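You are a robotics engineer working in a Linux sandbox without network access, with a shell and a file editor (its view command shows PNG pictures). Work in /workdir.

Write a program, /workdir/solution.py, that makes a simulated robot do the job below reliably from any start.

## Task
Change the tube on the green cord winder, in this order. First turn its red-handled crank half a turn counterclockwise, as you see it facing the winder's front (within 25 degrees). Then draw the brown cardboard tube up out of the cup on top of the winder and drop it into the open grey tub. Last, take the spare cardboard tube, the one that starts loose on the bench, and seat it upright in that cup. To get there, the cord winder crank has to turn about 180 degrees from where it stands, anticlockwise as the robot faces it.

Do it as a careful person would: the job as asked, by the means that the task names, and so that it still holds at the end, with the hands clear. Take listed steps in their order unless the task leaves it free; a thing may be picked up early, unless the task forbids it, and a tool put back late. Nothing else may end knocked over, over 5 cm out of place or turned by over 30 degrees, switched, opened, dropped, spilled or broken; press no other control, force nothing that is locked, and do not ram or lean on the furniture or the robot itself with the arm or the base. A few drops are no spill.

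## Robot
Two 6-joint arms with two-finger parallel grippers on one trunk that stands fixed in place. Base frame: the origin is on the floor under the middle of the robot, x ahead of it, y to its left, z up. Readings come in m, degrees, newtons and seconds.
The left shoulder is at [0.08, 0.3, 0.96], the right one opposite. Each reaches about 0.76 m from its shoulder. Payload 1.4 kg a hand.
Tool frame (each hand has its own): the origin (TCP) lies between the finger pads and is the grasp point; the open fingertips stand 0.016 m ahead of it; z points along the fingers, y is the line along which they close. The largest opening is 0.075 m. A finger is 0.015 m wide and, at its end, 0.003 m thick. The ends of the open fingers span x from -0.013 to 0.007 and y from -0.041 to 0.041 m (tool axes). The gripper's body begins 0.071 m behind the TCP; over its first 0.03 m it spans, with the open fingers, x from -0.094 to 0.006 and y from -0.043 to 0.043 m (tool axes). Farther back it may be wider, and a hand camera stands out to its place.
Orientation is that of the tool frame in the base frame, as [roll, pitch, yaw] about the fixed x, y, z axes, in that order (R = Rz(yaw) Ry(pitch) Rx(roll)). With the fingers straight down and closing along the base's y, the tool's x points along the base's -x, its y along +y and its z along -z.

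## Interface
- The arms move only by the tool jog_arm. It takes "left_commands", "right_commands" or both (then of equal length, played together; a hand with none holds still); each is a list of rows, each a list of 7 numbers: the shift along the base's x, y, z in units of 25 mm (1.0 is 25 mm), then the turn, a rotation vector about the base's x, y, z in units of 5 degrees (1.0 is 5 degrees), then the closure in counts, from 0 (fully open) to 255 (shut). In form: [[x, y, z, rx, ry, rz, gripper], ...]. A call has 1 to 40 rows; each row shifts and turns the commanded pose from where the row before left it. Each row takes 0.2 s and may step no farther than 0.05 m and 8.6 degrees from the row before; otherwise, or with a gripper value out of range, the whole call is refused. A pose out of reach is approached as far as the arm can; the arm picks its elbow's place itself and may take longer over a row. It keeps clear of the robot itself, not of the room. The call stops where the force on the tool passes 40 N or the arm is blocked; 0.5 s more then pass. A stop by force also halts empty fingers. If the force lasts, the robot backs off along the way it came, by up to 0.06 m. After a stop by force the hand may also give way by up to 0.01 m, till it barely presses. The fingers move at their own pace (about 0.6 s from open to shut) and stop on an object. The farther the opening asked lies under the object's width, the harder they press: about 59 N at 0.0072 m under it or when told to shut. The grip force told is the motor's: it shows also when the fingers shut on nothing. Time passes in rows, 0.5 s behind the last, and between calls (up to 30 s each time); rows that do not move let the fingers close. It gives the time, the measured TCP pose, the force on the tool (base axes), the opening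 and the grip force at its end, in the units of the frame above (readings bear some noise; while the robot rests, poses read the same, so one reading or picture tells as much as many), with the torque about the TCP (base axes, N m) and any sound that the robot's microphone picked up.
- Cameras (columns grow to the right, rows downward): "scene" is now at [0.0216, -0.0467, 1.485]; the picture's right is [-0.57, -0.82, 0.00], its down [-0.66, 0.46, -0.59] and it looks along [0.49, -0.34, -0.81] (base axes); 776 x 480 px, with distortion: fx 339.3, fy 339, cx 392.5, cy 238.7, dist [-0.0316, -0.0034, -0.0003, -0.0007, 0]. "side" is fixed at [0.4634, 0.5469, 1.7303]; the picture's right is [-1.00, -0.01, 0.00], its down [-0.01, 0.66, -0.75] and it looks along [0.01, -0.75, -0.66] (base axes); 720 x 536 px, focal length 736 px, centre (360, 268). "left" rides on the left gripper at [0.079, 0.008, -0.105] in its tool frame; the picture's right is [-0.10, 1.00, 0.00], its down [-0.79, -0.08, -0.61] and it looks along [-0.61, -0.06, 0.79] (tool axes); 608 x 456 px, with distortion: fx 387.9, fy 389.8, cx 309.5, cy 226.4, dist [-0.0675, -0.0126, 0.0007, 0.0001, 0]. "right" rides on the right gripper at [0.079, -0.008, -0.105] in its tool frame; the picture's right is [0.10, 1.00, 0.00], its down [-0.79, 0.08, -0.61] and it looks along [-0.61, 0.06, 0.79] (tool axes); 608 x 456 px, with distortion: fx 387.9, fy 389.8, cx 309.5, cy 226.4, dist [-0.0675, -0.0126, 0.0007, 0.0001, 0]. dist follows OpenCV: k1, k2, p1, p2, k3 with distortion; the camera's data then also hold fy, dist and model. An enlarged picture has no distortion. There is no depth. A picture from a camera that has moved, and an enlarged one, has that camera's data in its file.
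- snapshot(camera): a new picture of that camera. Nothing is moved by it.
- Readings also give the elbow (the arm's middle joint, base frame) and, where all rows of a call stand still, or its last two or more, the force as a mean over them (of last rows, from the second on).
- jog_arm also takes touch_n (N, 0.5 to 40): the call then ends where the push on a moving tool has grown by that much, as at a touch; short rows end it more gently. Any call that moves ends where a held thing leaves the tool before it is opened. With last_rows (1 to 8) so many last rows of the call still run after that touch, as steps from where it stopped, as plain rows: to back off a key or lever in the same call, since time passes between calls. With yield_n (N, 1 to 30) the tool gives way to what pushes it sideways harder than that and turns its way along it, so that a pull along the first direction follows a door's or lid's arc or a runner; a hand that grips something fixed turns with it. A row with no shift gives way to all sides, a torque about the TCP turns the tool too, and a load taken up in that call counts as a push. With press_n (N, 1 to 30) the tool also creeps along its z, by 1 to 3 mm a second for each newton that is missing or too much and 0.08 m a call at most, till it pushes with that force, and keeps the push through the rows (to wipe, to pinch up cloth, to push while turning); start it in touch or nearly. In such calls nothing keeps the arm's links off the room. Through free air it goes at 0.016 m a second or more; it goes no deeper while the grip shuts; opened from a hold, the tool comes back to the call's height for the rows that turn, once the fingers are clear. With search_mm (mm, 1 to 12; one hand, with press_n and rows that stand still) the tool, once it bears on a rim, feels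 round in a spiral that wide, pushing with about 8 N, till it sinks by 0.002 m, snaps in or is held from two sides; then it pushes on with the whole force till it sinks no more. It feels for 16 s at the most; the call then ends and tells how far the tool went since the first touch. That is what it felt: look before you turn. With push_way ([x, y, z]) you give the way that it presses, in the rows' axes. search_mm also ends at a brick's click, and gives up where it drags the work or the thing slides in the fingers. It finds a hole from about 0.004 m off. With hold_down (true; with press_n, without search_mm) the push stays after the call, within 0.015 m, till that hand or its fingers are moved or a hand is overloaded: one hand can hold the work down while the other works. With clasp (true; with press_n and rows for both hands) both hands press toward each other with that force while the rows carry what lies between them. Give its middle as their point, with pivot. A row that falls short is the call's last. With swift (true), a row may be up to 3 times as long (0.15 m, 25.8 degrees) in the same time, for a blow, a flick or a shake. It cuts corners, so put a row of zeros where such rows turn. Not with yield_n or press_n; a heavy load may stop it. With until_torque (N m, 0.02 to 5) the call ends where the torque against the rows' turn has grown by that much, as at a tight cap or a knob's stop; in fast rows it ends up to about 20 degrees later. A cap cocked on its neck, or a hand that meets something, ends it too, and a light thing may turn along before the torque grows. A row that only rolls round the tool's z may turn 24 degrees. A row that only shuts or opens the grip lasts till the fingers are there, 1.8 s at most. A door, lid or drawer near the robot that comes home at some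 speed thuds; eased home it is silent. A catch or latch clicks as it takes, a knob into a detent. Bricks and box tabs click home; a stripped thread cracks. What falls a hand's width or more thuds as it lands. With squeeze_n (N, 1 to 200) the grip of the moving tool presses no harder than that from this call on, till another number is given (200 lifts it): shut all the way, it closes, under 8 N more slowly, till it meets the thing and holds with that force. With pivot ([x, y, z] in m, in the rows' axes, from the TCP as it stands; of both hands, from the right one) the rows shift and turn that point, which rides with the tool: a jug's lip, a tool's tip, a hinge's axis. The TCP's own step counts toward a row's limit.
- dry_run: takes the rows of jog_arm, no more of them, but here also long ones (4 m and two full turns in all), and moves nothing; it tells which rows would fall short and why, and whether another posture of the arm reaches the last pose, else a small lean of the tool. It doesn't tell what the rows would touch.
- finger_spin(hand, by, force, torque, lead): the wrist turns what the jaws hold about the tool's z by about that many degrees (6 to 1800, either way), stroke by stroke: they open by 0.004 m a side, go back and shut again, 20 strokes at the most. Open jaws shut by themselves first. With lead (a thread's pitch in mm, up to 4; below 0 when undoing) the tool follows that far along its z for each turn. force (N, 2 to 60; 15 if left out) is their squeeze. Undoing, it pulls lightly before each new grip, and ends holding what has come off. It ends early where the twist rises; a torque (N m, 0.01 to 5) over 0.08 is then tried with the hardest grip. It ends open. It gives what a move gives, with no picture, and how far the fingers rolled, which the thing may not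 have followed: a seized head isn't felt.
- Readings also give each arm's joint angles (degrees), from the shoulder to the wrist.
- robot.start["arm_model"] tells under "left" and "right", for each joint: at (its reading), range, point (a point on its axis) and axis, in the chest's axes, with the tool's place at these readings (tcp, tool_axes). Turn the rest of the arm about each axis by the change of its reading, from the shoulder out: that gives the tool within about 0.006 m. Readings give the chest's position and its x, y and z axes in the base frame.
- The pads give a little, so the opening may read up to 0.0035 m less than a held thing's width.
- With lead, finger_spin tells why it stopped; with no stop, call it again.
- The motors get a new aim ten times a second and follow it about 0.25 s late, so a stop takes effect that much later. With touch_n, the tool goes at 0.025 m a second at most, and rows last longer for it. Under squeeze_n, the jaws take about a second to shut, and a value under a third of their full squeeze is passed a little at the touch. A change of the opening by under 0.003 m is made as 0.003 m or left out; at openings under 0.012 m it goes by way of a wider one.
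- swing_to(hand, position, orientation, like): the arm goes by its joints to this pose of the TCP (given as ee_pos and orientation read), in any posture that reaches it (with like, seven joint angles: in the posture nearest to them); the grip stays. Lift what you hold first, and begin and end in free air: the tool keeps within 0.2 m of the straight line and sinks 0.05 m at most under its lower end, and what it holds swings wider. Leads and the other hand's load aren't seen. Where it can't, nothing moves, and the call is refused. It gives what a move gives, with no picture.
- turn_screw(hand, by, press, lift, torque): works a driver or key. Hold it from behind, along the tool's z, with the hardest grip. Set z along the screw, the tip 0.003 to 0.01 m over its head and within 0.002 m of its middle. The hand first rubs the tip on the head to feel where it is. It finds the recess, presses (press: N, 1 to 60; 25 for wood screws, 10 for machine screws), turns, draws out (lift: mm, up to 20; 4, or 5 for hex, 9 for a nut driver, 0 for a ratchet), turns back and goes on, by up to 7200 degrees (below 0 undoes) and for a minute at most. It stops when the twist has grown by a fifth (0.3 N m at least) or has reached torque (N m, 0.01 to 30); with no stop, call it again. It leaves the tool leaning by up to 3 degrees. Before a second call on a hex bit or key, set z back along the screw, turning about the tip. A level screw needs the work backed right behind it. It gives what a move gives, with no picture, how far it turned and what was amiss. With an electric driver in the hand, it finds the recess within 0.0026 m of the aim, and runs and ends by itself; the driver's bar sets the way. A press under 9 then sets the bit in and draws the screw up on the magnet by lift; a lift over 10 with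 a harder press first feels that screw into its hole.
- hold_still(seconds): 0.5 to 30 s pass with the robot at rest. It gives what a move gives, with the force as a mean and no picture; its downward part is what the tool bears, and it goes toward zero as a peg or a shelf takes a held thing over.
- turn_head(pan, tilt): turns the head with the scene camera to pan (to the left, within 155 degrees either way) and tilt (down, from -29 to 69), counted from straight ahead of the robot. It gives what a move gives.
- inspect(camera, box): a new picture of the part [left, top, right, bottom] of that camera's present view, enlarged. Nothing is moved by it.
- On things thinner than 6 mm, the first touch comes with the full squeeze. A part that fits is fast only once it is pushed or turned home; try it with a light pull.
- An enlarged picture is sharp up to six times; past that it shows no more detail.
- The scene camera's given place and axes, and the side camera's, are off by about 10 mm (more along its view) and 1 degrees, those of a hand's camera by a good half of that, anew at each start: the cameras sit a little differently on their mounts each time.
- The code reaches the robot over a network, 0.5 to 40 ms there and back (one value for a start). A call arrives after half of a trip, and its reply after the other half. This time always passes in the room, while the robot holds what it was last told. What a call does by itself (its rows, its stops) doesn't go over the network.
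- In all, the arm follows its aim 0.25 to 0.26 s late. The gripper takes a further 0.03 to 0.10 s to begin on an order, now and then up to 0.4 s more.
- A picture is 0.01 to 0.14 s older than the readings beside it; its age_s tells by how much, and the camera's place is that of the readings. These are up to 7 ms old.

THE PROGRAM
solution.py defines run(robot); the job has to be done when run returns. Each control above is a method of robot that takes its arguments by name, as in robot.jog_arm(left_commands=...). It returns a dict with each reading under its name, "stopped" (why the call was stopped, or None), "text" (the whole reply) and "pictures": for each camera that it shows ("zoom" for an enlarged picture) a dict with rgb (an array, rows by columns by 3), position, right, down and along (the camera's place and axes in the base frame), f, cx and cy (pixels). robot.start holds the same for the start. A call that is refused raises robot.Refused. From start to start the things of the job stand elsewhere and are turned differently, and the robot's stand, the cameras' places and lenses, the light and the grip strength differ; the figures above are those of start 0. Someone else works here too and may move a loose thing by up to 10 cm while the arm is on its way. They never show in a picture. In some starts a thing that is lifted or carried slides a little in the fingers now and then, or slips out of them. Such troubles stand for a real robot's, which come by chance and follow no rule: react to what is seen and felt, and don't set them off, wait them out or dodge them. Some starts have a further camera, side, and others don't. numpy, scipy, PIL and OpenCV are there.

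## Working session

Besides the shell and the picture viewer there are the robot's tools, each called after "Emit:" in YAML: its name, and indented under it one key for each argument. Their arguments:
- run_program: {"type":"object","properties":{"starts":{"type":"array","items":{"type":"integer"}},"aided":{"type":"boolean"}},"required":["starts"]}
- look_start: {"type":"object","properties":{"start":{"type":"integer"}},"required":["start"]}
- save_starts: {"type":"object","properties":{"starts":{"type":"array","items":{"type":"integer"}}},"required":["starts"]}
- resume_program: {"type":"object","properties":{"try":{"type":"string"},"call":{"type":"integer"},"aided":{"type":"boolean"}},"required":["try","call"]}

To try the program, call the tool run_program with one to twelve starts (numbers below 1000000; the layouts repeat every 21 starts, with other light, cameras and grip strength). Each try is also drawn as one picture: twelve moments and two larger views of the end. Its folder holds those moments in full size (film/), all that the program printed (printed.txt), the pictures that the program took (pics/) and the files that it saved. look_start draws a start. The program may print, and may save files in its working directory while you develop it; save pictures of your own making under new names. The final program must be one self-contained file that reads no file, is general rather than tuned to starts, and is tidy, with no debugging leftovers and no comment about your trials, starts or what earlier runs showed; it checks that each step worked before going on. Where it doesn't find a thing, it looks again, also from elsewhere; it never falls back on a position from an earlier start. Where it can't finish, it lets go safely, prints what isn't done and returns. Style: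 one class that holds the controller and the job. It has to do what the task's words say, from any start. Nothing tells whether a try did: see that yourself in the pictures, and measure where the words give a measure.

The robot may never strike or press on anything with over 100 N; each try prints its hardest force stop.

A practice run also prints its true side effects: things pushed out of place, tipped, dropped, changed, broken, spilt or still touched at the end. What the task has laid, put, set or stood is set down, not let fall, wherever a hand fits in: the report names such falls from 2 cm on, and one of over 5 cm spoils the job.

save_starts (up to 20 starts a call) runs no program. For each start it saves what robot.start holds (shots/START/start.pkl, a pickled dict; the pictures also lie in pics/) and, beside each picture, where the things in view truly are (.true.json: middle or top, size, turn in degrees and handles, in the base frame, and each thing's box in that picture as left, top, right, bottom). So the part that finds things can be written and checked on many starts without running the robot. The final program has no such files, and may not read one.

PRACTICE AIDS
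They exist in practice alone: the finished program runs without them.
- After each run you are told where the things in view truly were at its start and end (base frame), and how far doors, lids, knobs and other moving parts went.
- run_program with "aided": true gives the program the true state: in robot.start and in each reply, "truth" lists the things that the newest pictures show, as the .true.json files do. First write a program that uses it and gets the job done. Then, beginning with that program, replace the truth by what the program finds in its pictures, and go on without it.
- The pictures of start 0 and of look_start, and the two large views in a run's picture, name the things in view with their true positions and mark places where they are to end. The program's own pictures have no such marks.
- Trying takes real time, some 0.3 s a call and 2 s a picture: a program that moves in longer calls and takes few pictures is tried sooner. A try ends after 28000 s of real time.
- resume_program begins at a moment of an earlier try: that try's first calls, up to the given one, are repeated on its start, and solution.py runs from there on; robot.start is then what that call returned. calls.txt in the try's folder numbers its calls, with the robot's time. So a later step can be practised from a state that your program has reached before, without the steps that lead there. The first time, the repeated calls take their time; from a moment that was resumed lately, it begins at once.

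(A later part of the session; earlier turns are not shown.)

Emit:
run_program:
  starts: [1,2,3,5,8,9,10,11,13,17,34,39]
  aided: true

```text
start 1: the program ran to its end; ended at 18 s after 16 calls; force stops 0; side effects: none; picture: runs/006_start1/film.png
truly, at the start (base frame, m): cord winder crank middle [0.511, -0.25, 0.997], turned to -0.0 degrees (shut 0.0, open 360.0); cardboard core middle [0.59, -0.25, 1.051], turned 180.0 degrees; tag tub middle [0.667, 0.034, 0.89], turned 99.0 degrees; cardboard core middle [0.471, -0.146, 0.895], turned -84.0 degrees; cord winder cup seat top [0.59, -0.25, 1.015], turned -90.0 degrees; cord winder cup middle [0.59, -0.25, 1.021], turned to -0.0 degrees (shut 0.0, open 360.0); bare screen middle [0.7, 0.3, 0.871], turned -90.0 degrees; cone of draw cord middle [0.77, -0.25, 0.933], turned 180.0 degrees; ticket printer clear key middle [0.699, -0.589, 0.928], slid to -0.0 (shut 0.0, open 0.002); ticket printer seven key middle [0.713, -0.589, 0.941], slid to -0.0 (shut 0.0, open 0.002); ticket printer zero key middle [0.699, -0.61, 0.928], slid to -0.0 (shut 0.0, open 0.002); ticket printer four key middle [0.727, -0.589, 0.954], slid to -0.0 (shut 0.0, open 0.002); ticket printer eight key middle [0.713, -0.61, 0.941], slid to -0.0 (shut 0.0, open 0.002)
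truly, at the end (base frame, m): cord winder crank middle [0.511, -0.25, 0.997], turned to -0.0 degrees (shut 0.0, open 360.0); cardboard core middle [0.59, -0.25, 1.051], turned 180.0 degrees; tag tub middle [0.667, 0.034, 0.89], turned 99.0 degrees; cardboard core middle [0.471, -0.146, 0.895], turned -84.0 degrees; cord winder cup seat top [0.59, -0.25, 1.015], turned -90.0 degrees; cord winder cup middle [0.59, -0.25, 1.021], turned to -0.0 degrees (shut 0.0, open 360.0); cone of draw cord middle [0.77, -0.25, 0.933], turned 180.0 degrees
truly, parts that move: cord winder crank turns from 0 (shut) to 360 (open) degrees: -0 at the start, -0 to -0 on the way, -0 at the end; cord winder cup turns from 0 (shut) to 360 (open) degrees: -0 at the start, -0 to -0 on the way, -0 at the end; ticket printer clear key slides from 0 (shut) to 2 (open) mm: -0 at the start, -0 to -0 on the way, -0 at the end; ticket printer seven key slides from 0 (shut) to 2 (open) mm: -0 at the start, -0 to -0 on the way, -0 at the end; ticket printer zero key slides from 0 (shut) to 2 (open) mm: -0 at the start, -0 to -0 on the way, -0 at the end; ticket printer four key slides from 0 (shut) to 2 (open) mm: -0 at the start, -0 to -0 on the way, -0 at the end; ticket printer eight key slides from 0 (shut) to 2 (open) mm: -0 at the start, -0 to -0 on the way, -0 at the end; ticket printer one key slides from 0 (shut) to 2 (open) mm: -0 at the start, -0 to -0 on the way, -0 at the end

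start 2: the program ran to its end; ended at 15 s after 13 calls; force stops 0; side effects: none; picture: runs/006_start2/film.png
truly, at the start (base frame, m): cord winder crank middle [0.611, -0.1, 0.997], turned to -0.0 degrees (shut 0.0, open 360.0); cardboard core middle [0.69, -0.1, 1.051], turned 180.0 degrees; tag tub middle [0.632, 0.199, 0.89], turned -156.0 degrees; cardboard core middle [0.568, -0.023, 0.895], turned -56.0 degrees; cord winder cup seat top [0.69, -0.1, 1.015], turned -90.0 degrees; cord winder cup middle [0.69, -0.1, 1.021], turned to -0.0 degrees (shut 0.0, open 360.0); ticket printer clear key middle [0.799, -0.439, 0.928], slid to -0.0 (shut 0.0, open 0.002); bare screen middle [0.8, 0.45, 0.871], turned -90.0 degrees; ticket printer zero key middle [0.799, -0.46, 0.928], slid to -0.0 (shut 0.0, open 0.002); ticket printer seven key middle [0.813, -0.439, 0.941], slid to -0.0 (shut 0.0, open 0.002); ticket printer ok key middle [0.799, -0.481, 0.928], slid to -0.0 (shut 0.0, open 0.002); ticket printer eight key middle [0.813, -0.46, 0.941], slid to -0.0 (shut 0.0, open 0.002)
truly, at the end (base frame, m): cord winder crank middle [0.611, -0.1, 0.997], turned to -0.0 degrees (shut 0.0, open 360.0); cardboard core middle [0.69, -0.1, 1.051], turned 180.0 degrees; tag tub middle [0.632, 0.199, 0.89], turned -156.0 degrees; cardboard core middle [0.568, -0.023, 0.895], turned -56.0 degrees; cord winder cup seat top [0.69, -0.1, 1.015], turned -90.0 degrees; cord winder cup middle [0.69, -0.1, 1.021], turned to -0.0 degrees (shut 0.0, open 360.0); cone of draw cord middle [0.84, -0.119, 0.933], turned 180.0 degrees; ticket printer clear key middle [0.799, -0.439, 0.928], slid to -0.0 (shut 0.0, open 0.002); ticket printer seven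 key middle [0.813, -0.439, 0.941], slid to -0.0 (shut 0.0, open 0.002); ticket printer four key middle [0.827, -0.439, 0.954], slid to -0.0 (shut 0.0, open 0.002); ticket printer one key middle [0.841, -0.439, 0.967], slid to -0.0 (shut 0.0, open 0.002); ticket printer two key middle [0.841, -0.46, 0.967], slid to -0.0 (shut 0.0, open 0.002); ticket printer ok key middle [0.799, -0.481, 0.928], slid to -0.0 (shut 0.0, open 0.002)
truly, parts that move: cord winder crank turns from 0 (shut) to 360 (open) degrees: -0 at the start, -0 to -0 on the way, -0 at the end; cord winder cup turns from 0 (shut) to 360 (open) degrees: -0 at the start, -0 to -0 on the way, -0 at the end; ticket printer clear key slides from 0 (shut) to 2 (open) mm: -0 at the start, -0 to -0 on the way, -0 at the end; ticket printer zero key slides from 0 (shut) to 2 (open) mm: -0 at the start, -0 to -0 on the way, -0 at the end; ticket printer seven key slides from 0 (shut) to 2 (open) mm: -0 at the start, -0 to -0 on the way, -0 at the end; ticket printer ok key slides from 0 (shut) to 2 (open) mm: -0 at the start, -0 to -0 on the way, -0 at the end; ticket printer eight key slides from 0 (shut) to 2 (open) mm: -0 at the start, -0 to -0 on the way, -0 at the end; ticket printer four key slides from 0 (shut) to 2 (open) mm: -0 at the start, -0 to -0 on the way, -0 at the end

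start 3: the program ran to its end; ended at 18 s after 16 calls; force stops 0; side effects: none; picture: runs/006_start3/film.png
truly, at the start (base frame, m): cord winder crank middle [0.561, -0.25, 0.997], turned to -0.0 degrees (shut 0.0, open 360.0); cardboard core middle [0.64, -0.25, 1.051], turned 180.0 degrees; tag tub middle [0.7, 0.065, 0.89], turned -154.0 degrees; cardboard core middle [0.631, -0.121, 0.895], turned 40.0 degrees; cord winder cup seat top [0.64, -0.25, 1.015], turned -90.0 degrees; cord winder cup middle [0.64, -0.25, 1.021], turned to -0.0 degrees (shut 0.0, open 360.0); bare screen middle [0.75, 0.3, 0.871], turned -90.0 degrees; cone of draw cord middle [0.79, -0.274, 0.933], turned 180.0 degrees
truly, at the end (base frame, m): cord winder crank middle [0.561, -0.25, 0.997], turned to -0.0 degrees (shut 0.0, open 360.0); cardboard core middle [0.64, -0.25, 1.051], turned 180.0 degrees; tag tub middle [0.7, 0.065, 0.89], turned -154.0 degrees; cardboard core middle [0.631, -0.121, 0.895], turned 40.0 degrees; cord winder cup seat top [0.64, -0.25, 1.015], turned -90.0 degrees; cord winder cup middle [0.64, -0.25, 1.021], turned to -0.0 degrees (shut 0.0, open 360.0); cone of draw cord middle [0.79, -0.274, 0.933], turned 180.0 degrees
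truly, parts that move: cord winder crank turns from 0 (shut) to 360 (open) degrees: -0 at the start, -0 to -0 on the way, -0 at the end; cord winder cup turns from 0 (shut) to 360 (open) degrees: -0 at the start, -0 to -0 on the way, -0 at the end; ticket printer clear key slides from 0 (shut) to 2 (open) mm: -0 at the start, -0 to -0 on the way, -0 at the end; ticket printer seven key slides from 0 (shut) to 2 (open) mm: -0 at the start, -0 to -0 on the way, -0 at the end; ticket printer four key slides from 0 (shut) to 2 (open) mm: -0 at the start, -0 to -0 on the way, -0 at the end; ticket printer one key slides from 0 (shut) to 2 (open) mm: -0 at the start, -0 to -0 on the way, -0 at the end; ticket printer zero key slides from 0 (shut) to 2 (open) mm: -0 at the start, -0 to -0 on the way, -0 at the end; ticket printer eight key slides from 0 (shut) to 2 (open) mm: -0 at the start, -0 to -0 on the way, -0 at the end

start 5: the program ran to its end; ended at 18 s after 16 calls; force stops 0; side effects: none; picture: runs/006_start5/film.png
truly, at the start (base frame, m): cord winder crank middle [0.511, -0.2, 0.997], turned to -0.0 degrees (shut 0.0, open 360.0); cardboard core middle [0.59, -0.2, 1.051], turned 180.0 degrees; tag tub middle [0.664, 0.086, 0.89], turned 170.0 degrees; cardboard core middle [0.545, -0.063, 0.895], turned -160.0 degrees; cord winder cup seat top [0.59, -0.2, 1.015], turned -90.0 degrees; cord winder cup middle [0.59, -0.2, 1.021], turned to -0.0 degrees (shut 0.0, open 360.0); bare screen middle [0.7, 0.35, 0.871], turned -90.0 degrees; cone of draw cord middle [0.74, -0.146, 0.932], turned 180.0 degrees; ticket printer clear key middle [0.699, -0.539, 0.928], slid to -0.0 (shut 0.0, open 0.002); ticket printer seven key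 middle [0.713, -0.539, 0.941], slid to -0.0 (shut 0.0, open 0.002); ticket printer zero key middle [0.699, -0.56, 0.928], slid to -0.0 (shut 0.0, open 0.002); ticket printer eight key middle [0.713, -0.56, 0.941], slid to -0.0 (shut 0.0, open 0.002); ticket printer four key middle [0.727, -0.539, 0.954], slid to -0.0 (shut 0.0, open 0.002); ticket printer ok key middle [0.699, -0.581, 0.928], slid to -0.0 (shut 0.0, open 0.002); ticket printer five key middle [0.727, -0.56, 0.954], slid to -0.0 (shut 0.0, open 0.002); ticket printer nine key middle [0.713, -0.581, 0.941], slid to -0.0 (shut 0.0, open 0.002)
truly, at the end (base frame, m): cord winder crank middle [0.511, -0.2, 0.997], turned to -0.0 degrees (shut 0.0, open 360.0); cardboard core middle [0.59, -0.2, 1.051], turned 180.0 degrees; tag tub middle [0.664, 0.086, 0.89], turned 170.0 degrees; cardboard core middle [0.545, -0.063, 0.895], turned -160.0 degrees; cord winder cup seat top [0.59, -0.2, 1.015], turned -90.0 degrees; cord winder cup middle [0.59, -0.2, 1.021], turned to -0.0 degrees (shut 0.0, open 360.0); cone of draw cord middle [0.74, -0.146, 0.932], turned 180.0 degrees
truly, parts that move: cord winder crank turns from 0 (shut) to 360 (open) degrees: -0 at the start, -0 to -0 on the way, -0 at the end; cord winder cup turns from 0 (shut) to 360 (open) degrees: -0 at the start, -0 to -0 on the way, -0 at the end; ticket printer clear key slides from 0 (shut) to 2 (open) mm: -0 at the start, -0 to -0 on the way, -0 at the end; ticket printer seven key slides from 0 (shut) to 2 (open) mm: -0 at the start, -0 to -0 on the way, -0 at the end; ticket printer zero key slides from 0 (shut) to 2 (open) mm: -0 at the start, -0 to -0 on the way, -0 at the end; ticket printer eight key slides from 0 (shut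) to 2 (open) mm: -0 at the start, -0 to -0 on the way, -0 at the end; ticket printer four key slides from 0 (shut) to 2 (open) mm: -0 at the start, -0 to -0 on the way, -0 at the end; ticket printer ok key slides from 0 (shut) to 2 (open) mm: -0 at the start, -0 to -0 on the way, -0 at the end

start 8: the program ran to its end; ended at 19 s after 16 calls; force stops 0; side effects: none; picture: runs/006_start8/film.png
truly, at the start (base frame, m): cord winder crank middle [0.561, -0.15, 0.997], turned to -0.0 degrees (shut 0.0, open 360.0); cardboard core middle [0.637, -0.154, 1.051], turned 8.0 degrees; tag tub middle [0.689, 0.166, 0.89], turned -23.0 degrees; cardboard core middle [0.53, 0.012, 0.895], turned -167.0 degrees; cord winder cup seat top [0.64, -0.15, 1.015], turned -90.0 degrees; cord winder cup middle [0.64, -0.15, 1.021], turned to -0.0 degrees (shut 0.0, open 360.0); bare screen middle [0.75, 0.4, 0.871], turned -90.0 degrees; ticket printer clear key middle [0.749, -0.489, 0.928], slid to -0.0 (shut 0.0, open 0.002); ticket printer zero key middle [0.749, -0.51, 0.928], slid to -0.0 (shut 0.0, open 0.002); ticket printer seven key middle [0.763, -0.489, 0.941], slid to -0.0 (shut 0.0, open 0.002); ticket printer ok key middle [0.749, -0.531, 0.928], slid to -0.0 (shut 0.0, open 0.002); ticket printer eight key middle [0.763, -0.51, 0.941], slid to -0.0 (shut 0.0, open 0.002); ticket printer four key middle [0.777, -0.489, 0.954], slid to -0.0 (shut 0.0, open 0.002); ticket printer nine key middle [0.763, -0.531, 0.941], slid to -0.0 (shut 0.0, open 0.002); ticket printer five key middle [0.777, -0.51, 0.954], slid to -0.0 (shut 0.0, open 0.002); cone of draw cord middle [0.811, -0.15, 0.933], turned 180.0 degrees
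truly, at the end (base frame, m): cord winder crank middle [0.561, -0.15, 0.997], turned to -0.0 degrees (shut 0.0, open 360.0); cardboard core middle [0.637, -0.154, 1.051], turned 8.0 degrees; tag tub middle [0.689, 0.166, 0.89], turned -23.0 degrees; cardboard core middle [0.53, 0.012, 0.895], turned -167.0 degrees; cord winder cup seat top [0.64, -0.15, 1.015], turned -90.0 degrees; cord winder cup middle [0.64, -0.15, 1.021], turned to -0.0 degrees (shut 0.0, open 360.0); cone of draw cord middle [0.811, -0.15, 0.933], turned 180.0 degrees
truly, parts that move: cord winder crank turns from 0 (shut) to 360 (open) degrees: -0 at the start, -0 to -0 on the way, -0 at the end; cord winder cup turns from 0 (shut) to 360 (open) degrees: -0 at the start, -0 to -0 on the way, -0 at the end; ticket printer clear key slides from 0 (shut) to 2 (open) mm: -0 at the start, -0 to -0 on the way, -0 at the end; ticket printer zero key slides from 0 (shut) to 2 (open) mm: -0 at the start, -0 to -0 on the way, -0 at the end; ticket printer seven key slides from 0 (shut) to 2 (open) mm: -0 at the start, -0 to -0 on the way, -0 at the end; ticket printer ok key slides from 0 (shut) to 2 (open) mm: -0 at the start, -0 to -0 on the way, -0 at the end; ticket printer eight key slides from 0 (shut) to 2 (open) mm: -0 at the start, -0 to -0 on the way, -0 at the end; ticket printer four key slides from 0 (shut) to 2 (open) mm: -0 at the start, -0 to -0 on the way, -0 at the end

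start 9: the program ran to its end; ended at 18 s after 16 calls; force stops 0; side effects: none; picture: runs/006_start9/film.png
truly, at the start (base frame, m): cord winder crank middle [0.561, -0.2, 0.997], turned to -0.0 degrees (shut 0.0, open 360.0); cardboard core middle [0.64, -0.2, 1.051], turned 180.0 degrees; tag tub middle [0.747, 0.086, 0.89], turned 119.0 degrees; cardboard core middle [0.707, -0.051, 0.895], turned 17.0 degrees; cord winder cup seat top [0.64, -0.2, 1.015], turned -90.0 degrees; cord winder cup middle [0.64, -0.2, 1.021], turned to -0.0 degrees (shut 0.0, open 360.0); bare screen middle [0.75, 0.35, 0.871], turned -90.0 degrees; cone of draw cord middle [0.79, -0.178, 0.933], turned -180.0 degrees; ticket printer clear key middle [0.749, -0.539, 0.928], slid to -0.0 (shut 0.0, open 0.002); ticket printer zero key middle [0.749, -0.56, 0.928], slid to -0.0 (shut 0.0, open 0.002); ticket printer seven key middle [0.763, -0.539, 0.941], slid to -0.0 (shut 0.0, open 0.002)
truly, at the end (base frame, m): cord winder crank middle [0.561, -0.2, 0.997], turned to -0.0 degrees (shut 0.0, open 360.0); cardboard core middle [0.64, -0.2, 1.051], turned 180.0 degrees; tag tub middle [0.747, 0.086, 0.89], turned 119.0 degrees; cardboard core middle [0.707, -0.051, 0.895], turned 17.0 degrees; cord winder cup seat top [0.64, -0.2, 1.015], turned -90.0 degrees; cord winder cup middle [0.64, -0.2, 1.021], turned to -0.0 degrees (shut 0.0, open 360.0); cone of draw cord middle [0.79, -0.178, 0.933], turned -180.0 degrees
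truly, parts that move: cord winder crank turns from 0 (shut) to 360 (open) degrees: -0 at the start, -0 to -0 on the way, -0 at the end; cord winder cup turns from 0 (shut) to 360 (open) degrees: -0 at the start, -0 to -0 on the way, -0 at the end; ticket printer clear key slides from 0 (shut) to 2 (open) mm: -0 at the start, -0 to -0 on the way, -0 at the end; ticket printer zero key slides from 0 (shut) to 2 (open) mm: -0 at the start, -0 to -0 on the way, -0 at the end; ticket printer seven key slides from 0 (shut) to 2 (open) mm: -0 at the start, -0 to -0 on the way, -0 at the end; ticket printer four key slides from 0 (shut) to 2 (open) mm: -0 at the start, -0 to -0 on the way, -0 at the end; ticket printer one key slides from 0 (shut) to 2 (open) mm: -0 at the start, -0 to -0 on the way, -0 at the end; ticket printer eight key slides from 0 (shut) to 2 (open) mm: -0 at the start, -0 to -0 on the way, -0 at the end

start 10: the program ran to its end; ended at 18 s after 16 calls; force stops 0; side effects: none; picture: runs/006_start10/film.png
truly, at the start (base frame, m): cord winder crank middle [0.561, -0.15, 0.997], turned to -0.0 degrees (shut 0.0, open 360.0); cardboard core middle [0.64, -0.15, 1.051], turned 180.0 degrees; tag tub middle [0.716, 0.111, 0.89], turned -174.0 degrees; cardboard core middle [0.543, -0.049, 0.895], turned 113.0 degrees; cord winder cup seat top [0.64, -0.15, 1.015], turned -90.0 degrees; cord winder cup middle [0.64, -0.15, 1.021], turned to -0.0 degrees (shut 0.0, open 360.0); bare screen middle [0.75, 0.4, 0.871], turned -90.0 degrees; cone of draw cord middle [0.761, -0.15, 0.933], turned -180.0 degrees; ticket printer clear key middle [0.749, -0.489, 0.928], slid to -0.0 (shut 0.0, open 0.002); ticket printer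 zero key middle [0.749, -0.51, 0.928], slid to -0.0 (shut 0.0, open 0.002); ticket printer seven key middle [0.763, -0.489, 0.941], slid to -0.0 (shut 0.0, open 0.002); ticket printer ok key middle [0.749, -0.531, 0.928], slid to -0.0 (shut 0.0, open 0.002); ticket printer eight key middle [0.763, -0.51, 0.941], slid to -0.0 (shut 0.0, open 0.002); ticket printer four key middle [0.777, -0.489, 0.954], slid to -0.0 (shut 0.0, open 0.002); ticket printer nine key middle [0.763, -0.531, 0.941], slid to -0.0 (shut 0.0, open 0.002); ticket printer five key middle [0.777, -0.51, 0.954], slid to -0.0 (shut 0.0, open 0.002)
truly, at the end (base frame, m): cord winder crank middle [0.561, -0.15, 0.997], turned to -0.0 degrees (shut 0.0, open 360.0); cardboard core middle [0.64, -0.15, 1.051], turned 180.0 degrees; tag tub middle [0.716, 0.111, 0.89], turned -174.0 degrees; cardboard core middle [0.543, -0.049, 0.895], turned 113.0 degrees; cord winder cup seat top [0.64, -0.15, 1.015], turned -90.0 degrees; cord winder cup middle [0.64, -0.15, 1.021], turned to -0.0 degrees (shut 0.0, open 360.0); cone of draw cord middle [0.761, -0.15, 0.933], turned -180.0 degrees
truly, parts that move: cord winder crank turns from 0 (shut) to 360 (open) degrees: -0 at the start, -0 to -0 on the way, -0 at the end; cord winder cup turns from 0 (shut) to 360 (open) degrees: -0 at the start, -0 to -0 on the way, -0 at the end; ticket printer clear key slides from 0 (shut) to 2 (open) mm: -0 at the start, -0 to -0 on the way, -0 at the end; ticket printer zero key slides from 0 (shut) to 2 (open) mm: -0 at the start, -0 to -0 on the way, -0 at the end; ticket printer seven key slides from 0 (shut) to 2 (open) mm: -0 at the start, -0 to -0 on the way, -0 at the end; ticket printer ok key slides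 from 0 (shut) to 2 (open) mm: -0 at the start, -0 to -0 on the way, -0 at the end; ticket printer eight key slides from 0 (shut) to 2 (open) mm: -0 at the start, -0 to -0 on the way, -0 at the end; ticket printer four key slides from 0 (shut) to 2 (open) mm: -0 at the start, -0 to -0 on the way, -0 at the end

start 11: the program ran to its end; ended at 14 s after 13 calls; force stops 0; side effects: none; picture: runs/006_start11/film.png
truly, at the start (base frame, m): cord winder crank middle [0.511, -0.25, 0.997], turned to -0.0 degrees (shut 0.0, open 360.0); cardboard core middle [0.59, -0.25, 1.051], turned 180.0 degrees; tag tub middle [0.651, -0.03, 0.89], turned -50.0 degrees; cardboard core middle [0.493, -0.23, 0.895], turned 68.0 degrees; cord winder cup seat top [0.59, -0.25, 1.015], turned -90.0 degrees; cord winder cup middle [0.59, -0.25, 1.021], turned to -0.0 degrees (shut 0.0, open 360.0); bare screen middle [0.7, 0.3, 0.871], turned -90.0 degrees; cone of draw cord middle [0.713, -0.25, 0.933], turned -180.0 degrees; ticket printer clear key middle [0.699, -0.589, 0.928], slid to -0.0 (shut 0.0, open 0.002); ticket printer seven key middle [0.713, -0.589, 0.941], slid to -0.0 (shut 0.0, open 0.002); ticket printer zero key middle [0.699, -0.61, 0.928], slid to -0.0 (shut 0.0, open 0.002); ticket printer four key middle [0.727, -0.589, 0.954], slid to -0.0 (shut 0.0, open 0.002); ticket printer eight key middle [0.713, -0.61, 0.941], slid to -0.0 (shut 0.0, open 0.002); ticket printer ok key middle [0.699, -0.631, 0.928], slid to -0.0 (shut 0.0, open 0.002)
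truly, at the end (base frame, m): cord winder crank middle [0.511, -0.25, 0.997], turned to -0.0 degrees (shut 0.0, open 360.0); cardboard core middle [0.59, -0.25, 1.051], turned 180.0 degrees; tag tub middle [0.651, -0.03, 0.89], turned -50.0 degrees; cardboard core middle [0.493, -0.23, 0.895], turned 68.0 degrees; cord winder cup seat top [0.59, -0.25, 1.015], turned -90.0 degrees; cord winder cup middle [0.59, -0.25, 1.021], turned to -0.0 degrees (shut 0.0, open 360.0); cone of draw cord middle [0.713, -0.25, 0.933], turned -180.0 degrees; ticket printer clear key middle [0.699, -0.589, 0.928], slid to -0.0 (shut 0.0, open 0.002); ticket printer seven key middle [0.713, -0.589, 0.941], slid to -0.0 (shut 0.0, open 0.002); ticket printer four key middle [0.727, -0.589, 0.954], slid to -0.0 (shut 0.0, open 0.002); ticket printer one key middle [0.741, -0.589, 0.967], slid to -0.0 (shut 0.0, open 0.002); ticket printer zero key middle [0.699, -0.61, 0.928], slid to -0.0 (shut 0.0, open 0.002); ticket printer eight key middle [0.713, -0.61, 0.941], slid to -0.0 (shut 0.0, open 0.002); ticket printer five key middle [0.727, -0.61, 0.954], slid to -0.0 (shut 0.0, open 0.002); ticket printer two key middle [0.741, -0.61, 0.967], slid to -0.0 (shut 0.0, open 0.002)
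truly, parts that move: cord winder crank turns from 0 (shut) to 360 (open) degrees: -0 at the start, -0 to -0 on the way, -0 at the end; cord winder cup turns from 0 (shut) to 360 (open) degrees: -0 at the start, -0 to -0 on the way, -0 at the end; ticket printer clear key slides from 0 (shut) to 2 (open) mm: -0 at the start, -0 to -0 on the way, -0 at the end; ticket printer seven key slides from 0 (shut) to 2 (open) mm: -0 at the start, -0 to -0 on the way, -0 at the end; ticket printer zero key slides from 0 (shut) to 2 (open) mm: -0 at the start, -0 to -0 on the way, -0 at the end; ticket printer four key slides from 0 (shut) to 2 (open) mm: -0 at the start, -0 to -0 on the way, -0 at the end; ticket printer eight key slides from 0 (shut) to 2 (open) mm: -0 at the start, -0 to -0 on the way, -0 at the end; ticket printer ok key slides from 0 (shut) to 2 (open) mm: -0 at the start, -0 to -0 on the way, -0 at the end

start 13: the program ran to its end; ended at 14 s after 13 calls; force stops 0; side effects: none; picture: runs/006_start13/film.png
truly, at the start (base frame, m): cord winder crank middle [0.561, -0.15, 0.997], turned to -0.0 degrees (shut 0.0, open 360.0); cardboard core middle [0.64, -0.15, 1.051], turned 180.0 degrees; tag tub middle [0.694, 0.039, 0.89], turned -179.0 degrees; cardboard core middle [0.557, -0.076, 0.895], turned 127.0 degrees; cord winder cup seat top [0.64, -0.15, 1.015], turned -90.0 degrees; cord winder cup middle [0.64, -0.15, 1.021], turned to -0.0 degrees (shut 0.0, open 360.0); bare screen middle [0.75, 0.4, 0.871], turned -90.0 degrees; ticket printer clear key middle [0.749, -0.489, 0.928], slid to -0.0 (shut 0.0, open 0.002); ticket printer zero key middle [0.749, -0.51, 0.928], slid to -0.0 (shut 0.0, open 0.002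); ticket printer seven key middle [0.763, -0.489, 0.941], slid to -0.0 (shut 0.0, open 0.002); ticket printer ok key middle [0.749, -0.531, 0.928], slid to -0.0 (shut 0.0, open 0.002); ticket printer eight key middle [0.763, -0.51, 0.941], slid to -0.0 (shut 0.0, open 0.002); ticket printer four key middle [0.777, -0.489, 0.954], slid to -0.0 (shut 0.0, open 0.002); cone of draw cord middle [0.79, -0.124, 0.933], turned -180.0 degrees; ticket printer nine key middle [0.763, -0.531, 0.941], slid to -0.0 (shut 0.0, open 0.002); ticket printer five key middle [0.777, -0.51, 0.954], slid to -0.0 (shut 0.0, open 0.002)
truly, at the end (base frame, m): cord winder crank middle [0.561, -0.15, 0.997], turned to -0.0 degrees (shut 0.0, open 360.0); cardboard core middle [0.64, -0.15, 1.051], turned 180.0 degrees; tag tub middle [0.694, 0.039, 0.89], turned -179.0 degrees; cardboard core middle [0.557, -0.076, 0.895], turned 127.0 degrees; cord winder cup seat top [0.64, -0.15, 1.015], turned -90.0 degrees; cord winder cup middle [0.64, -0.15, 1.021], turned to -0.0 degrees (shut 0.0, open 360.0); cone of draw cord middle [0.79, -0.124, 0.933], turned -180.0 degrees; ticket printer clear key middle [0.749, -0.489, 0.928], slid to -0.0 (shut 0.0, open 0.002); ticket printer seven key middle [0.763, -0.489, 0.941], slid to -0.0 (shut 0.0, open 0.002); ticket printer four key middle [0.777, -0.489, 0.954], slid to -0.0 (shut 0.0, open 0.002); ticket printer one key middle [0.791, -0.489, 0.967], slid to -0.0 (shut 0.0, open 0.002)
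truly, parts that move: cord winder crank turns from 0 (shut) to 360 (open) degrees: -0 at the start, -0 to -0 on the way, -0 at the end; cord winder cup turns from 0 (shut) to 360 (open) degrees: -0 at the start, -0 to -0 on the way, -0 at the end; ticket printer clear key slides from 0 (shut) to 2 (open) mm: -0 at the start, -0 to -0 on the way, -0 at the end; ticket printer zero key slides from 0 (shut) to 2 (open) mm: -0 at the start, -0 to -0 on the way, -0 at the end; ticket printer seven key slides from 0 (shut) to 2 (open) mm: -0 at the start, -0 to -0 on the way, -0 at the end; ticket printer ok key slides from 0 (shut) to 2 (open) mm: -0 at the start, -0 to -0 on the way, -0 at the end; ticket printer eight key slides from 0 (shut) to 2 (open) mm: -0 at the start, -0 to -0 on the way, -0 at the end; ticket printer four key slides from 0 (shut) to 2 (open) mm: -0 at the start, -0 to -0 on the way, -0 at the end

start 17: the program ran to its end; ended at 18 s after 16 calls; force stops 0; side effects: none; picture: runs/006_start17/film.png
truly, at the start (base frame, m): cord winder crank middle [0.561, -0.2, 0.997], turned to -0.0 degrees (shut 0.0, open 360.0); cardboard core middle [0.637, -0.202, 1.051], turned 117.0 degrees; tag tub middle [0.594, 0.143, 0.89], turned 6.0 degrees; cardboard core middle [0.721, -0.081, 0.895], turned 152.0 degrees; cord winder cup seat top [0.64, -0.2, 1.015], turned -90.0 degrees; cord winder cup middle [0.64, -0.2, 1.021], turned to -0.0 degrees (shut 0.0, open 360.0); bare screen middle [0.75, 0.35, 0.871], turned -90.0 degrees; cone of draw cord middle [0.79, -0.172, 0.933], turned 180.0 degrees; ticket printer clear key middle [0.749, -0.539, 0.928], slid to -0.0 (shut 0.0, open 0.002); ticket printer zero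 key middle [0.749, -0.56, 0.928], slid to -0.0 (shut 0.0, open 0.002); ticket printer seven key middle [0.763, -0.539, 0.941], slid to -0.0 (shut 0.0, open 0.002)
truly, at the end (base frame, m): cord winder crank middle [0.561, -0.2, 0.997], turned to -0.0 degrees (shut 0.0, open 360.0); cardboard core middle [0.637, -0.202, 1.051], turned 117.0 degrees; tag tub middle [0.594, 0.143, 0.89], turned 6.0 degrees; cardboard core middle [0.721, -0.081, 0.895], turned 152.0 degrees; cord winder cup seat top [0.64, -0.2, 1.015], turned -90.0 degrees; cord winder cup middle [0.64, -0.2, 1.021], turned to -0.0 degrees (shut 0.0, open 360.0); cone of draw cord middle [0.79, -0.172, 0.933], turned 180.0 degrees
truly, parts that move: cord winder crank turns from 0 (shut) to 360 (open) degrees: -0 at the start, -0 to -0 on the way, -0 at the end; cord winder cup turns from 0 (shut) to 360 (open) degrees: -0 at the start, -0 to -0 on the way, -0 at the end; ticket printer clear key slides from 0 (shut) to 2 (open) mm: -0 at the start, -0 to -0 on the way, -0 at the end; ticket printer zero key slides from 0 (shut) to 2 (open) mm: -0 at the start, -0 to -0 on the way, -0 at the end; ticket printer seven key slides from 0 (shut) to 2 (open) mm: -0 at the start, -0 to -0 on the way, -0 at the end; ticket printer four key slides from 0 (shut) to 2 (open) mm: -0 at the start, -0 to -0 on the way, -0 at the end; ticket printer one key slides from 0 (shut) to 2 (open) mm: -0 at the start, -0 to -0 on the way, -0 at the end; ticket printer eight key slides from 0 (shut) to 2 (open) mm: -0 at the start, -0 to -0 on the way, -0 at the end

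start 34: the program ran to its end; ended at 15 s after 13 calls; force stops 0; side effects: none; picture: runs/006_start34/film.png
truly, at the start (base frame, m): cord winder crank middle [0.561, -0.15, 0.997], turned to -0.0 degrees (shut 0.0, open 360.0); cardboard core middle [0.64, -0.15, 1.051], turned 180.0 degrees; tag tub middle [0.694, 0.039, 0.89], turned -179.0 degrees; cardboard core middle [0.557, -0.076, 0.895], turned 127.0 degrees; cord winder cup seat top [0.64, -0.15, 1.015], turned -90.0 degrees; cord winder cup middle [0.64, -0.15, 1.021], turned to -0.0 degrees (shut 0.0, open 360.0); bare screen middle [0.75, 0.4, 0.871], turned -90.0 degrees; ticket printer clear key middle [0.749, -0.489, 0.928], slid to -0.0 (shut 0.0, open 0.002); ticket printer zero key middle [0.749, -0.51, 0.928], slid to -0.0 (shut 0.0, open 0.002); ticket printer seven key middle [0.763, -0.489, 0.941], slid to -0.0 (shut 0.0, open 0.002); ticket printer ok key middle [0.749, -0.531, 0.928], slid to -0.0 (shut 0.0, open 0.002); ticket printer eight key middle [0.763, -0.51, 0.941], slid to -0.0 (shut 0.0, open 0.002); ticket printer four key middle [0.777, -0.489, 0.954], slid to -0.0 (shut 0.0, open 0.002); cone of draw cord middle [0.79, -0.124, 0.933], turned -180.0 degrees; ticket printer nine key middle [0.763, -0.531, 0.941], slid to -0.0 (shut 0.0, open 0.002); ticket printer five key middle [0.777, -0.51, 0.954], slid to -0.0 (shut 0.0, open 0.002)
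truly, at the end (base frame, m): cord winder crank middle [0.561, -0.15, 0.997], turned to -0.0 degrees (shut 0.0, open 360.0); cardboard core middle [0.64, -0.15, 1.051], turned 180.0 degrees; tag tub middle [0.694, 0.039, 0.89], turned -179.0 degrees; cardboard core middle [0.557, -0.076, 0.895], turned 127.0 degrees; cord winder cup seat top [0.64, -0.15, 1.015], turned -90.0 degrees; cord winder cup middle [0.64, -0.15, 1.021], turned to -0.0 degrees (shut 0.0, open 360.0); cone of draw cord middle [0.79, -0.124, 0.933], turned -180.0 degrees; ticket printer clear key middle [0.749, -0.489, 0.928], slid to -0.0 (shut 0.0, open 0.002); ticket printer seven key middle [0.763, -0.489, 0.941], slid to -0.0 (shut 0.0, open 0.002); ticket printer four key middle [0.777, -0.489, 0.954], slid to -0.0 (shut 0.0, open 0.002); ticket printer one key middle [0.791, -0.489, 0.967], slid to -0.0 (shut 0.0, open 0.002); ticket printer two key middle [0.791, -0.51, 0.967], slid to -0.0 (shut 0.0, open 0.002)
truly, parts that move: cord winder crank turns from 0 (shut) to 360 (open) degrees: -0 at the start, -0 to -0 on the way, -0 at the end; cord winder cup turns from 0 (shut) to 360 (open) degrees: -0 at the start, -0 to -0 on the way, -0 at the end; ticket printer clear key slides from 0 (shut) to 2 (open) mm: -0 at the start, -0 to -0 on the way, -0 at the end; ticket printer zero key slides from 0 (shut) to 2 (open) mm: -0 at the start, -0 to -0 on the way, -0 at the end; ticket printer seven key slides from 0 (shut) to 2 (open) mm: -0 at the start, -0 to -0 on the way, -0 at the end; ticket printer ok key slides from 0 (shut) to 2 (open) mm: -0 at the start, -0 to -0 on the way, -0 at the end; ticket printer eight key slides from 0 (shut) to 2 (open) mm: -0 at the start, -0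 to -0 on the way, -0 at the end; ticket printer four key slides from 0 (shut) to 2 (open) mm: -0 at the start, -0 to -0 on the way, -0 at the end

start 39: the program ran to its end; ended at 18 s after 16 calls; force stops 0; side effects: none; picture: runs/006_start39/film.png
truly, at the start (base frame, m): cord winder crank middle [0.511, -0.2, 0.997], turned to -0.0 degrees (shut 0.0, open 360.0); cardboard core middle [0.59, -0.2, 1.051], turned 180.0 degrees; tag tub middle [0.533, 0.081, 0.89], turned 148.0 degrees; cardboard core middle [0.561, -0.071, 0.895], turned -62.0 degrees; cord winder cup seat top [0.59, -0.2, 1.015], turned -90.0 degrees; cord winder cup middle [0.59, -0.2, 1.021], turned to -0.0 degrees (shut 0.0, open 360.0); bare screen middle [0.7, 0.35, 0.871], turned -90.0 degrees; cone of draw cord middle [0.767, -0.2, 0.933], turned 180.0 degrees; ticket printer seven key middle [0.713, -0.539, 0.941], slid to -0.0 (shut 0.0, open 0.002); ticket printer zero key middle [0.699, -0.56, 0.928], slid to -0.0 (shut 0.0, open 0.002); ticket printer eight key middle [0.713, -0.56, 0.941], slid to -0.0 (shut 0.0, open 0.002); ticket printer four key middle [0.727, -0.539, 0.954], slid to -0.0 (shut 0.0, open 0.002); ticket printer ok key middle [0.699, -0.581, 0.928], slid to -0.0 (shut 0.0, open 0.002); ticket printer five key middle [0.727, -0.56, 0.954], slid to -0.0 (shut 0.0, open 0.002); ticket printer nine key middle [0.713, -0.581, 0.941], slid to -0.0 (shut 0.0, open 0.002); ticket printer one key middle [0.741, -0.539, 0.967], slid to -0.0 (shut 0.0, open 0.002)
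truly, at the end (base frame, m): cord winder crank middle [0.511, -0.2, 0.997], turned to -0.0 degrees (shut 0.0, open 360.0); cardboard core middle [0.59, -0.2, 1.051], turned 180.0 degrees; tag tub middle [0.533, 0.081, 0.89], turned 148.0 degrees; cardboard core middle [0.561, -0.071, 0.895], turned -62.0 degrees; cord winder cup seat top [0.59, -0.2, 1.015], turned -90.0 degrees; cord winder cup middle [0.59, -0.2, 1.021], turned to -0.0 degrees (shut 0.0, open 360.0); cone of draw cord middle [0.767, -0.2, 0.933], turned 180.0 degrees
truly, parts that move: cord winder crank turns from 0 (shut) to 360 (open) degrees: -0 at the start, -0 to -0 on the way, -0 at the end; cord winder cup turns from 0 (shut) to 360 (open) degrees: -0 at the start, -0 to -0 on the way, -0 at the end; ticket printer seven key slides from 0 (shut) to 2 (open) mm: -0 at the start, -0 to -0 on the way, -0 at the end; ticket printer zero key slides from 0 (shut) to 2 (open) mm: -0 at the start, -0 to -0 on the way, -0 at the end; ticket printer eight key slides from 0 (shut) to 2 (open) mm: -0 at the start, -0 to -0 on the way, -0 at the end; ticket printer four key slides from 0 (shut) to 2 (open) mm: -0 at the start, -0 to -0 on the way, -0 at the end; ticket printer ok key slides from 0 (shut) to 2 (open) mm: -0 at the start, -0 to -0 on the way, -0 at the end; ticket printer five key slides from 0 (shut) to 2 (open) mm: -0 at the start, -0 to -0 on the way, -0 at the end
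```

```bash
cd /workdir; ls; ls runs; cat src/a_head.py src/b_const.py src/c_geom.py
```

```text
cam.py
dev.py
explore_base.py
kin.py
lv.py
mm.py
mont.py
pics
runs
shots
solution.py
src
start0
summ.py
t1.py
t2.py
t3.py
t4.py
t5.py
view
003_start0
004_start0
005_start0
006_start1
006_start10
006_start11
006_start13
006_start17
006_start2
006_start3
006_start34
006_start39
006_start5
006_start8
006_start9
"""Change the tube on the cord winder: crank half a turn, old tube into the tub, spare into the cup.

The head camera maps the bench by fitting the outlines of simple solids to its pictures.  The hand
cameras guide the last centimetres to each grasp, and every move is planned against that map.
Lengths are in metres and angles in degrees.
"""
import itertools

import cv2
import numpy as np
from scipy.spatial.transform import Rotation

UP = np.array([0.0, 0.0, 1.0])
# ---------------------------------------------------------------------------------------- geometry

def turn(vector):
    """Rotation matrix of a rotation vector."""
    return Rotation.from_rotvec(vector, degrees=True).as_matrix()


def turn_between(first, second):
    """Rotation vector that takes the first orientation to the second."""
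    return Rotation.from_matrix(second @ first.T).as_rotvec(degrees=True)


def unit(vector):
    return np.asarray(vector, float) / np.linalg.norm(vector)


def swing(first, second):
    """Smallest rotation that takes one direction to another."""
    normal = np.cross(first, second)
    size = np.linalg.norm(normal)
    return turn(normal / max(size, 1e-9) * np.degrees(np.arctan2(size, first @ second)))


def level(heading):
    """Horizontal unit vector."""
    return turn(UP * heading)[:, 0]


def bearing(vector):
    return np.degrees(np.arctan2(vector[1], vector[0]))


def tool_axes(heading, dip):
    """Fingers pointing along a heading and dipped below the horizontal, the camera under them."""
    return turn(UP * heading) @ turn([0, 90 + dip, 0])


def block(low, high):
    """Corners of a box."""
    return np.array(list(itertools.product(*zip(low, high))), float)


def prism(half_x, half_y, corner, levels):
    """Vertices of an upright solid with rounded corners; levels are pairs of height and inset."""
    angles = np.radians(np.arange(5, 360, 10))
    out = np.column_stack([np.cos(angles), np.sin(angles)])
    core = np.sign(out) * [half_x - corner, half_y - corner]
    return np.vstack([np.column_stack([core + out * (corner - inset), np.full(len(out), z)])
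                      for z, inset in levels])


def rod(radius, length):
    """Vertices of a chamfered cylinder along z, about its middle."""
    end, edge = length / 2, 0.001
    return prism(radius, radius, radius, [(-end, edge), (edge - end, 0), (end - edge, 0), (end, edge)])
```

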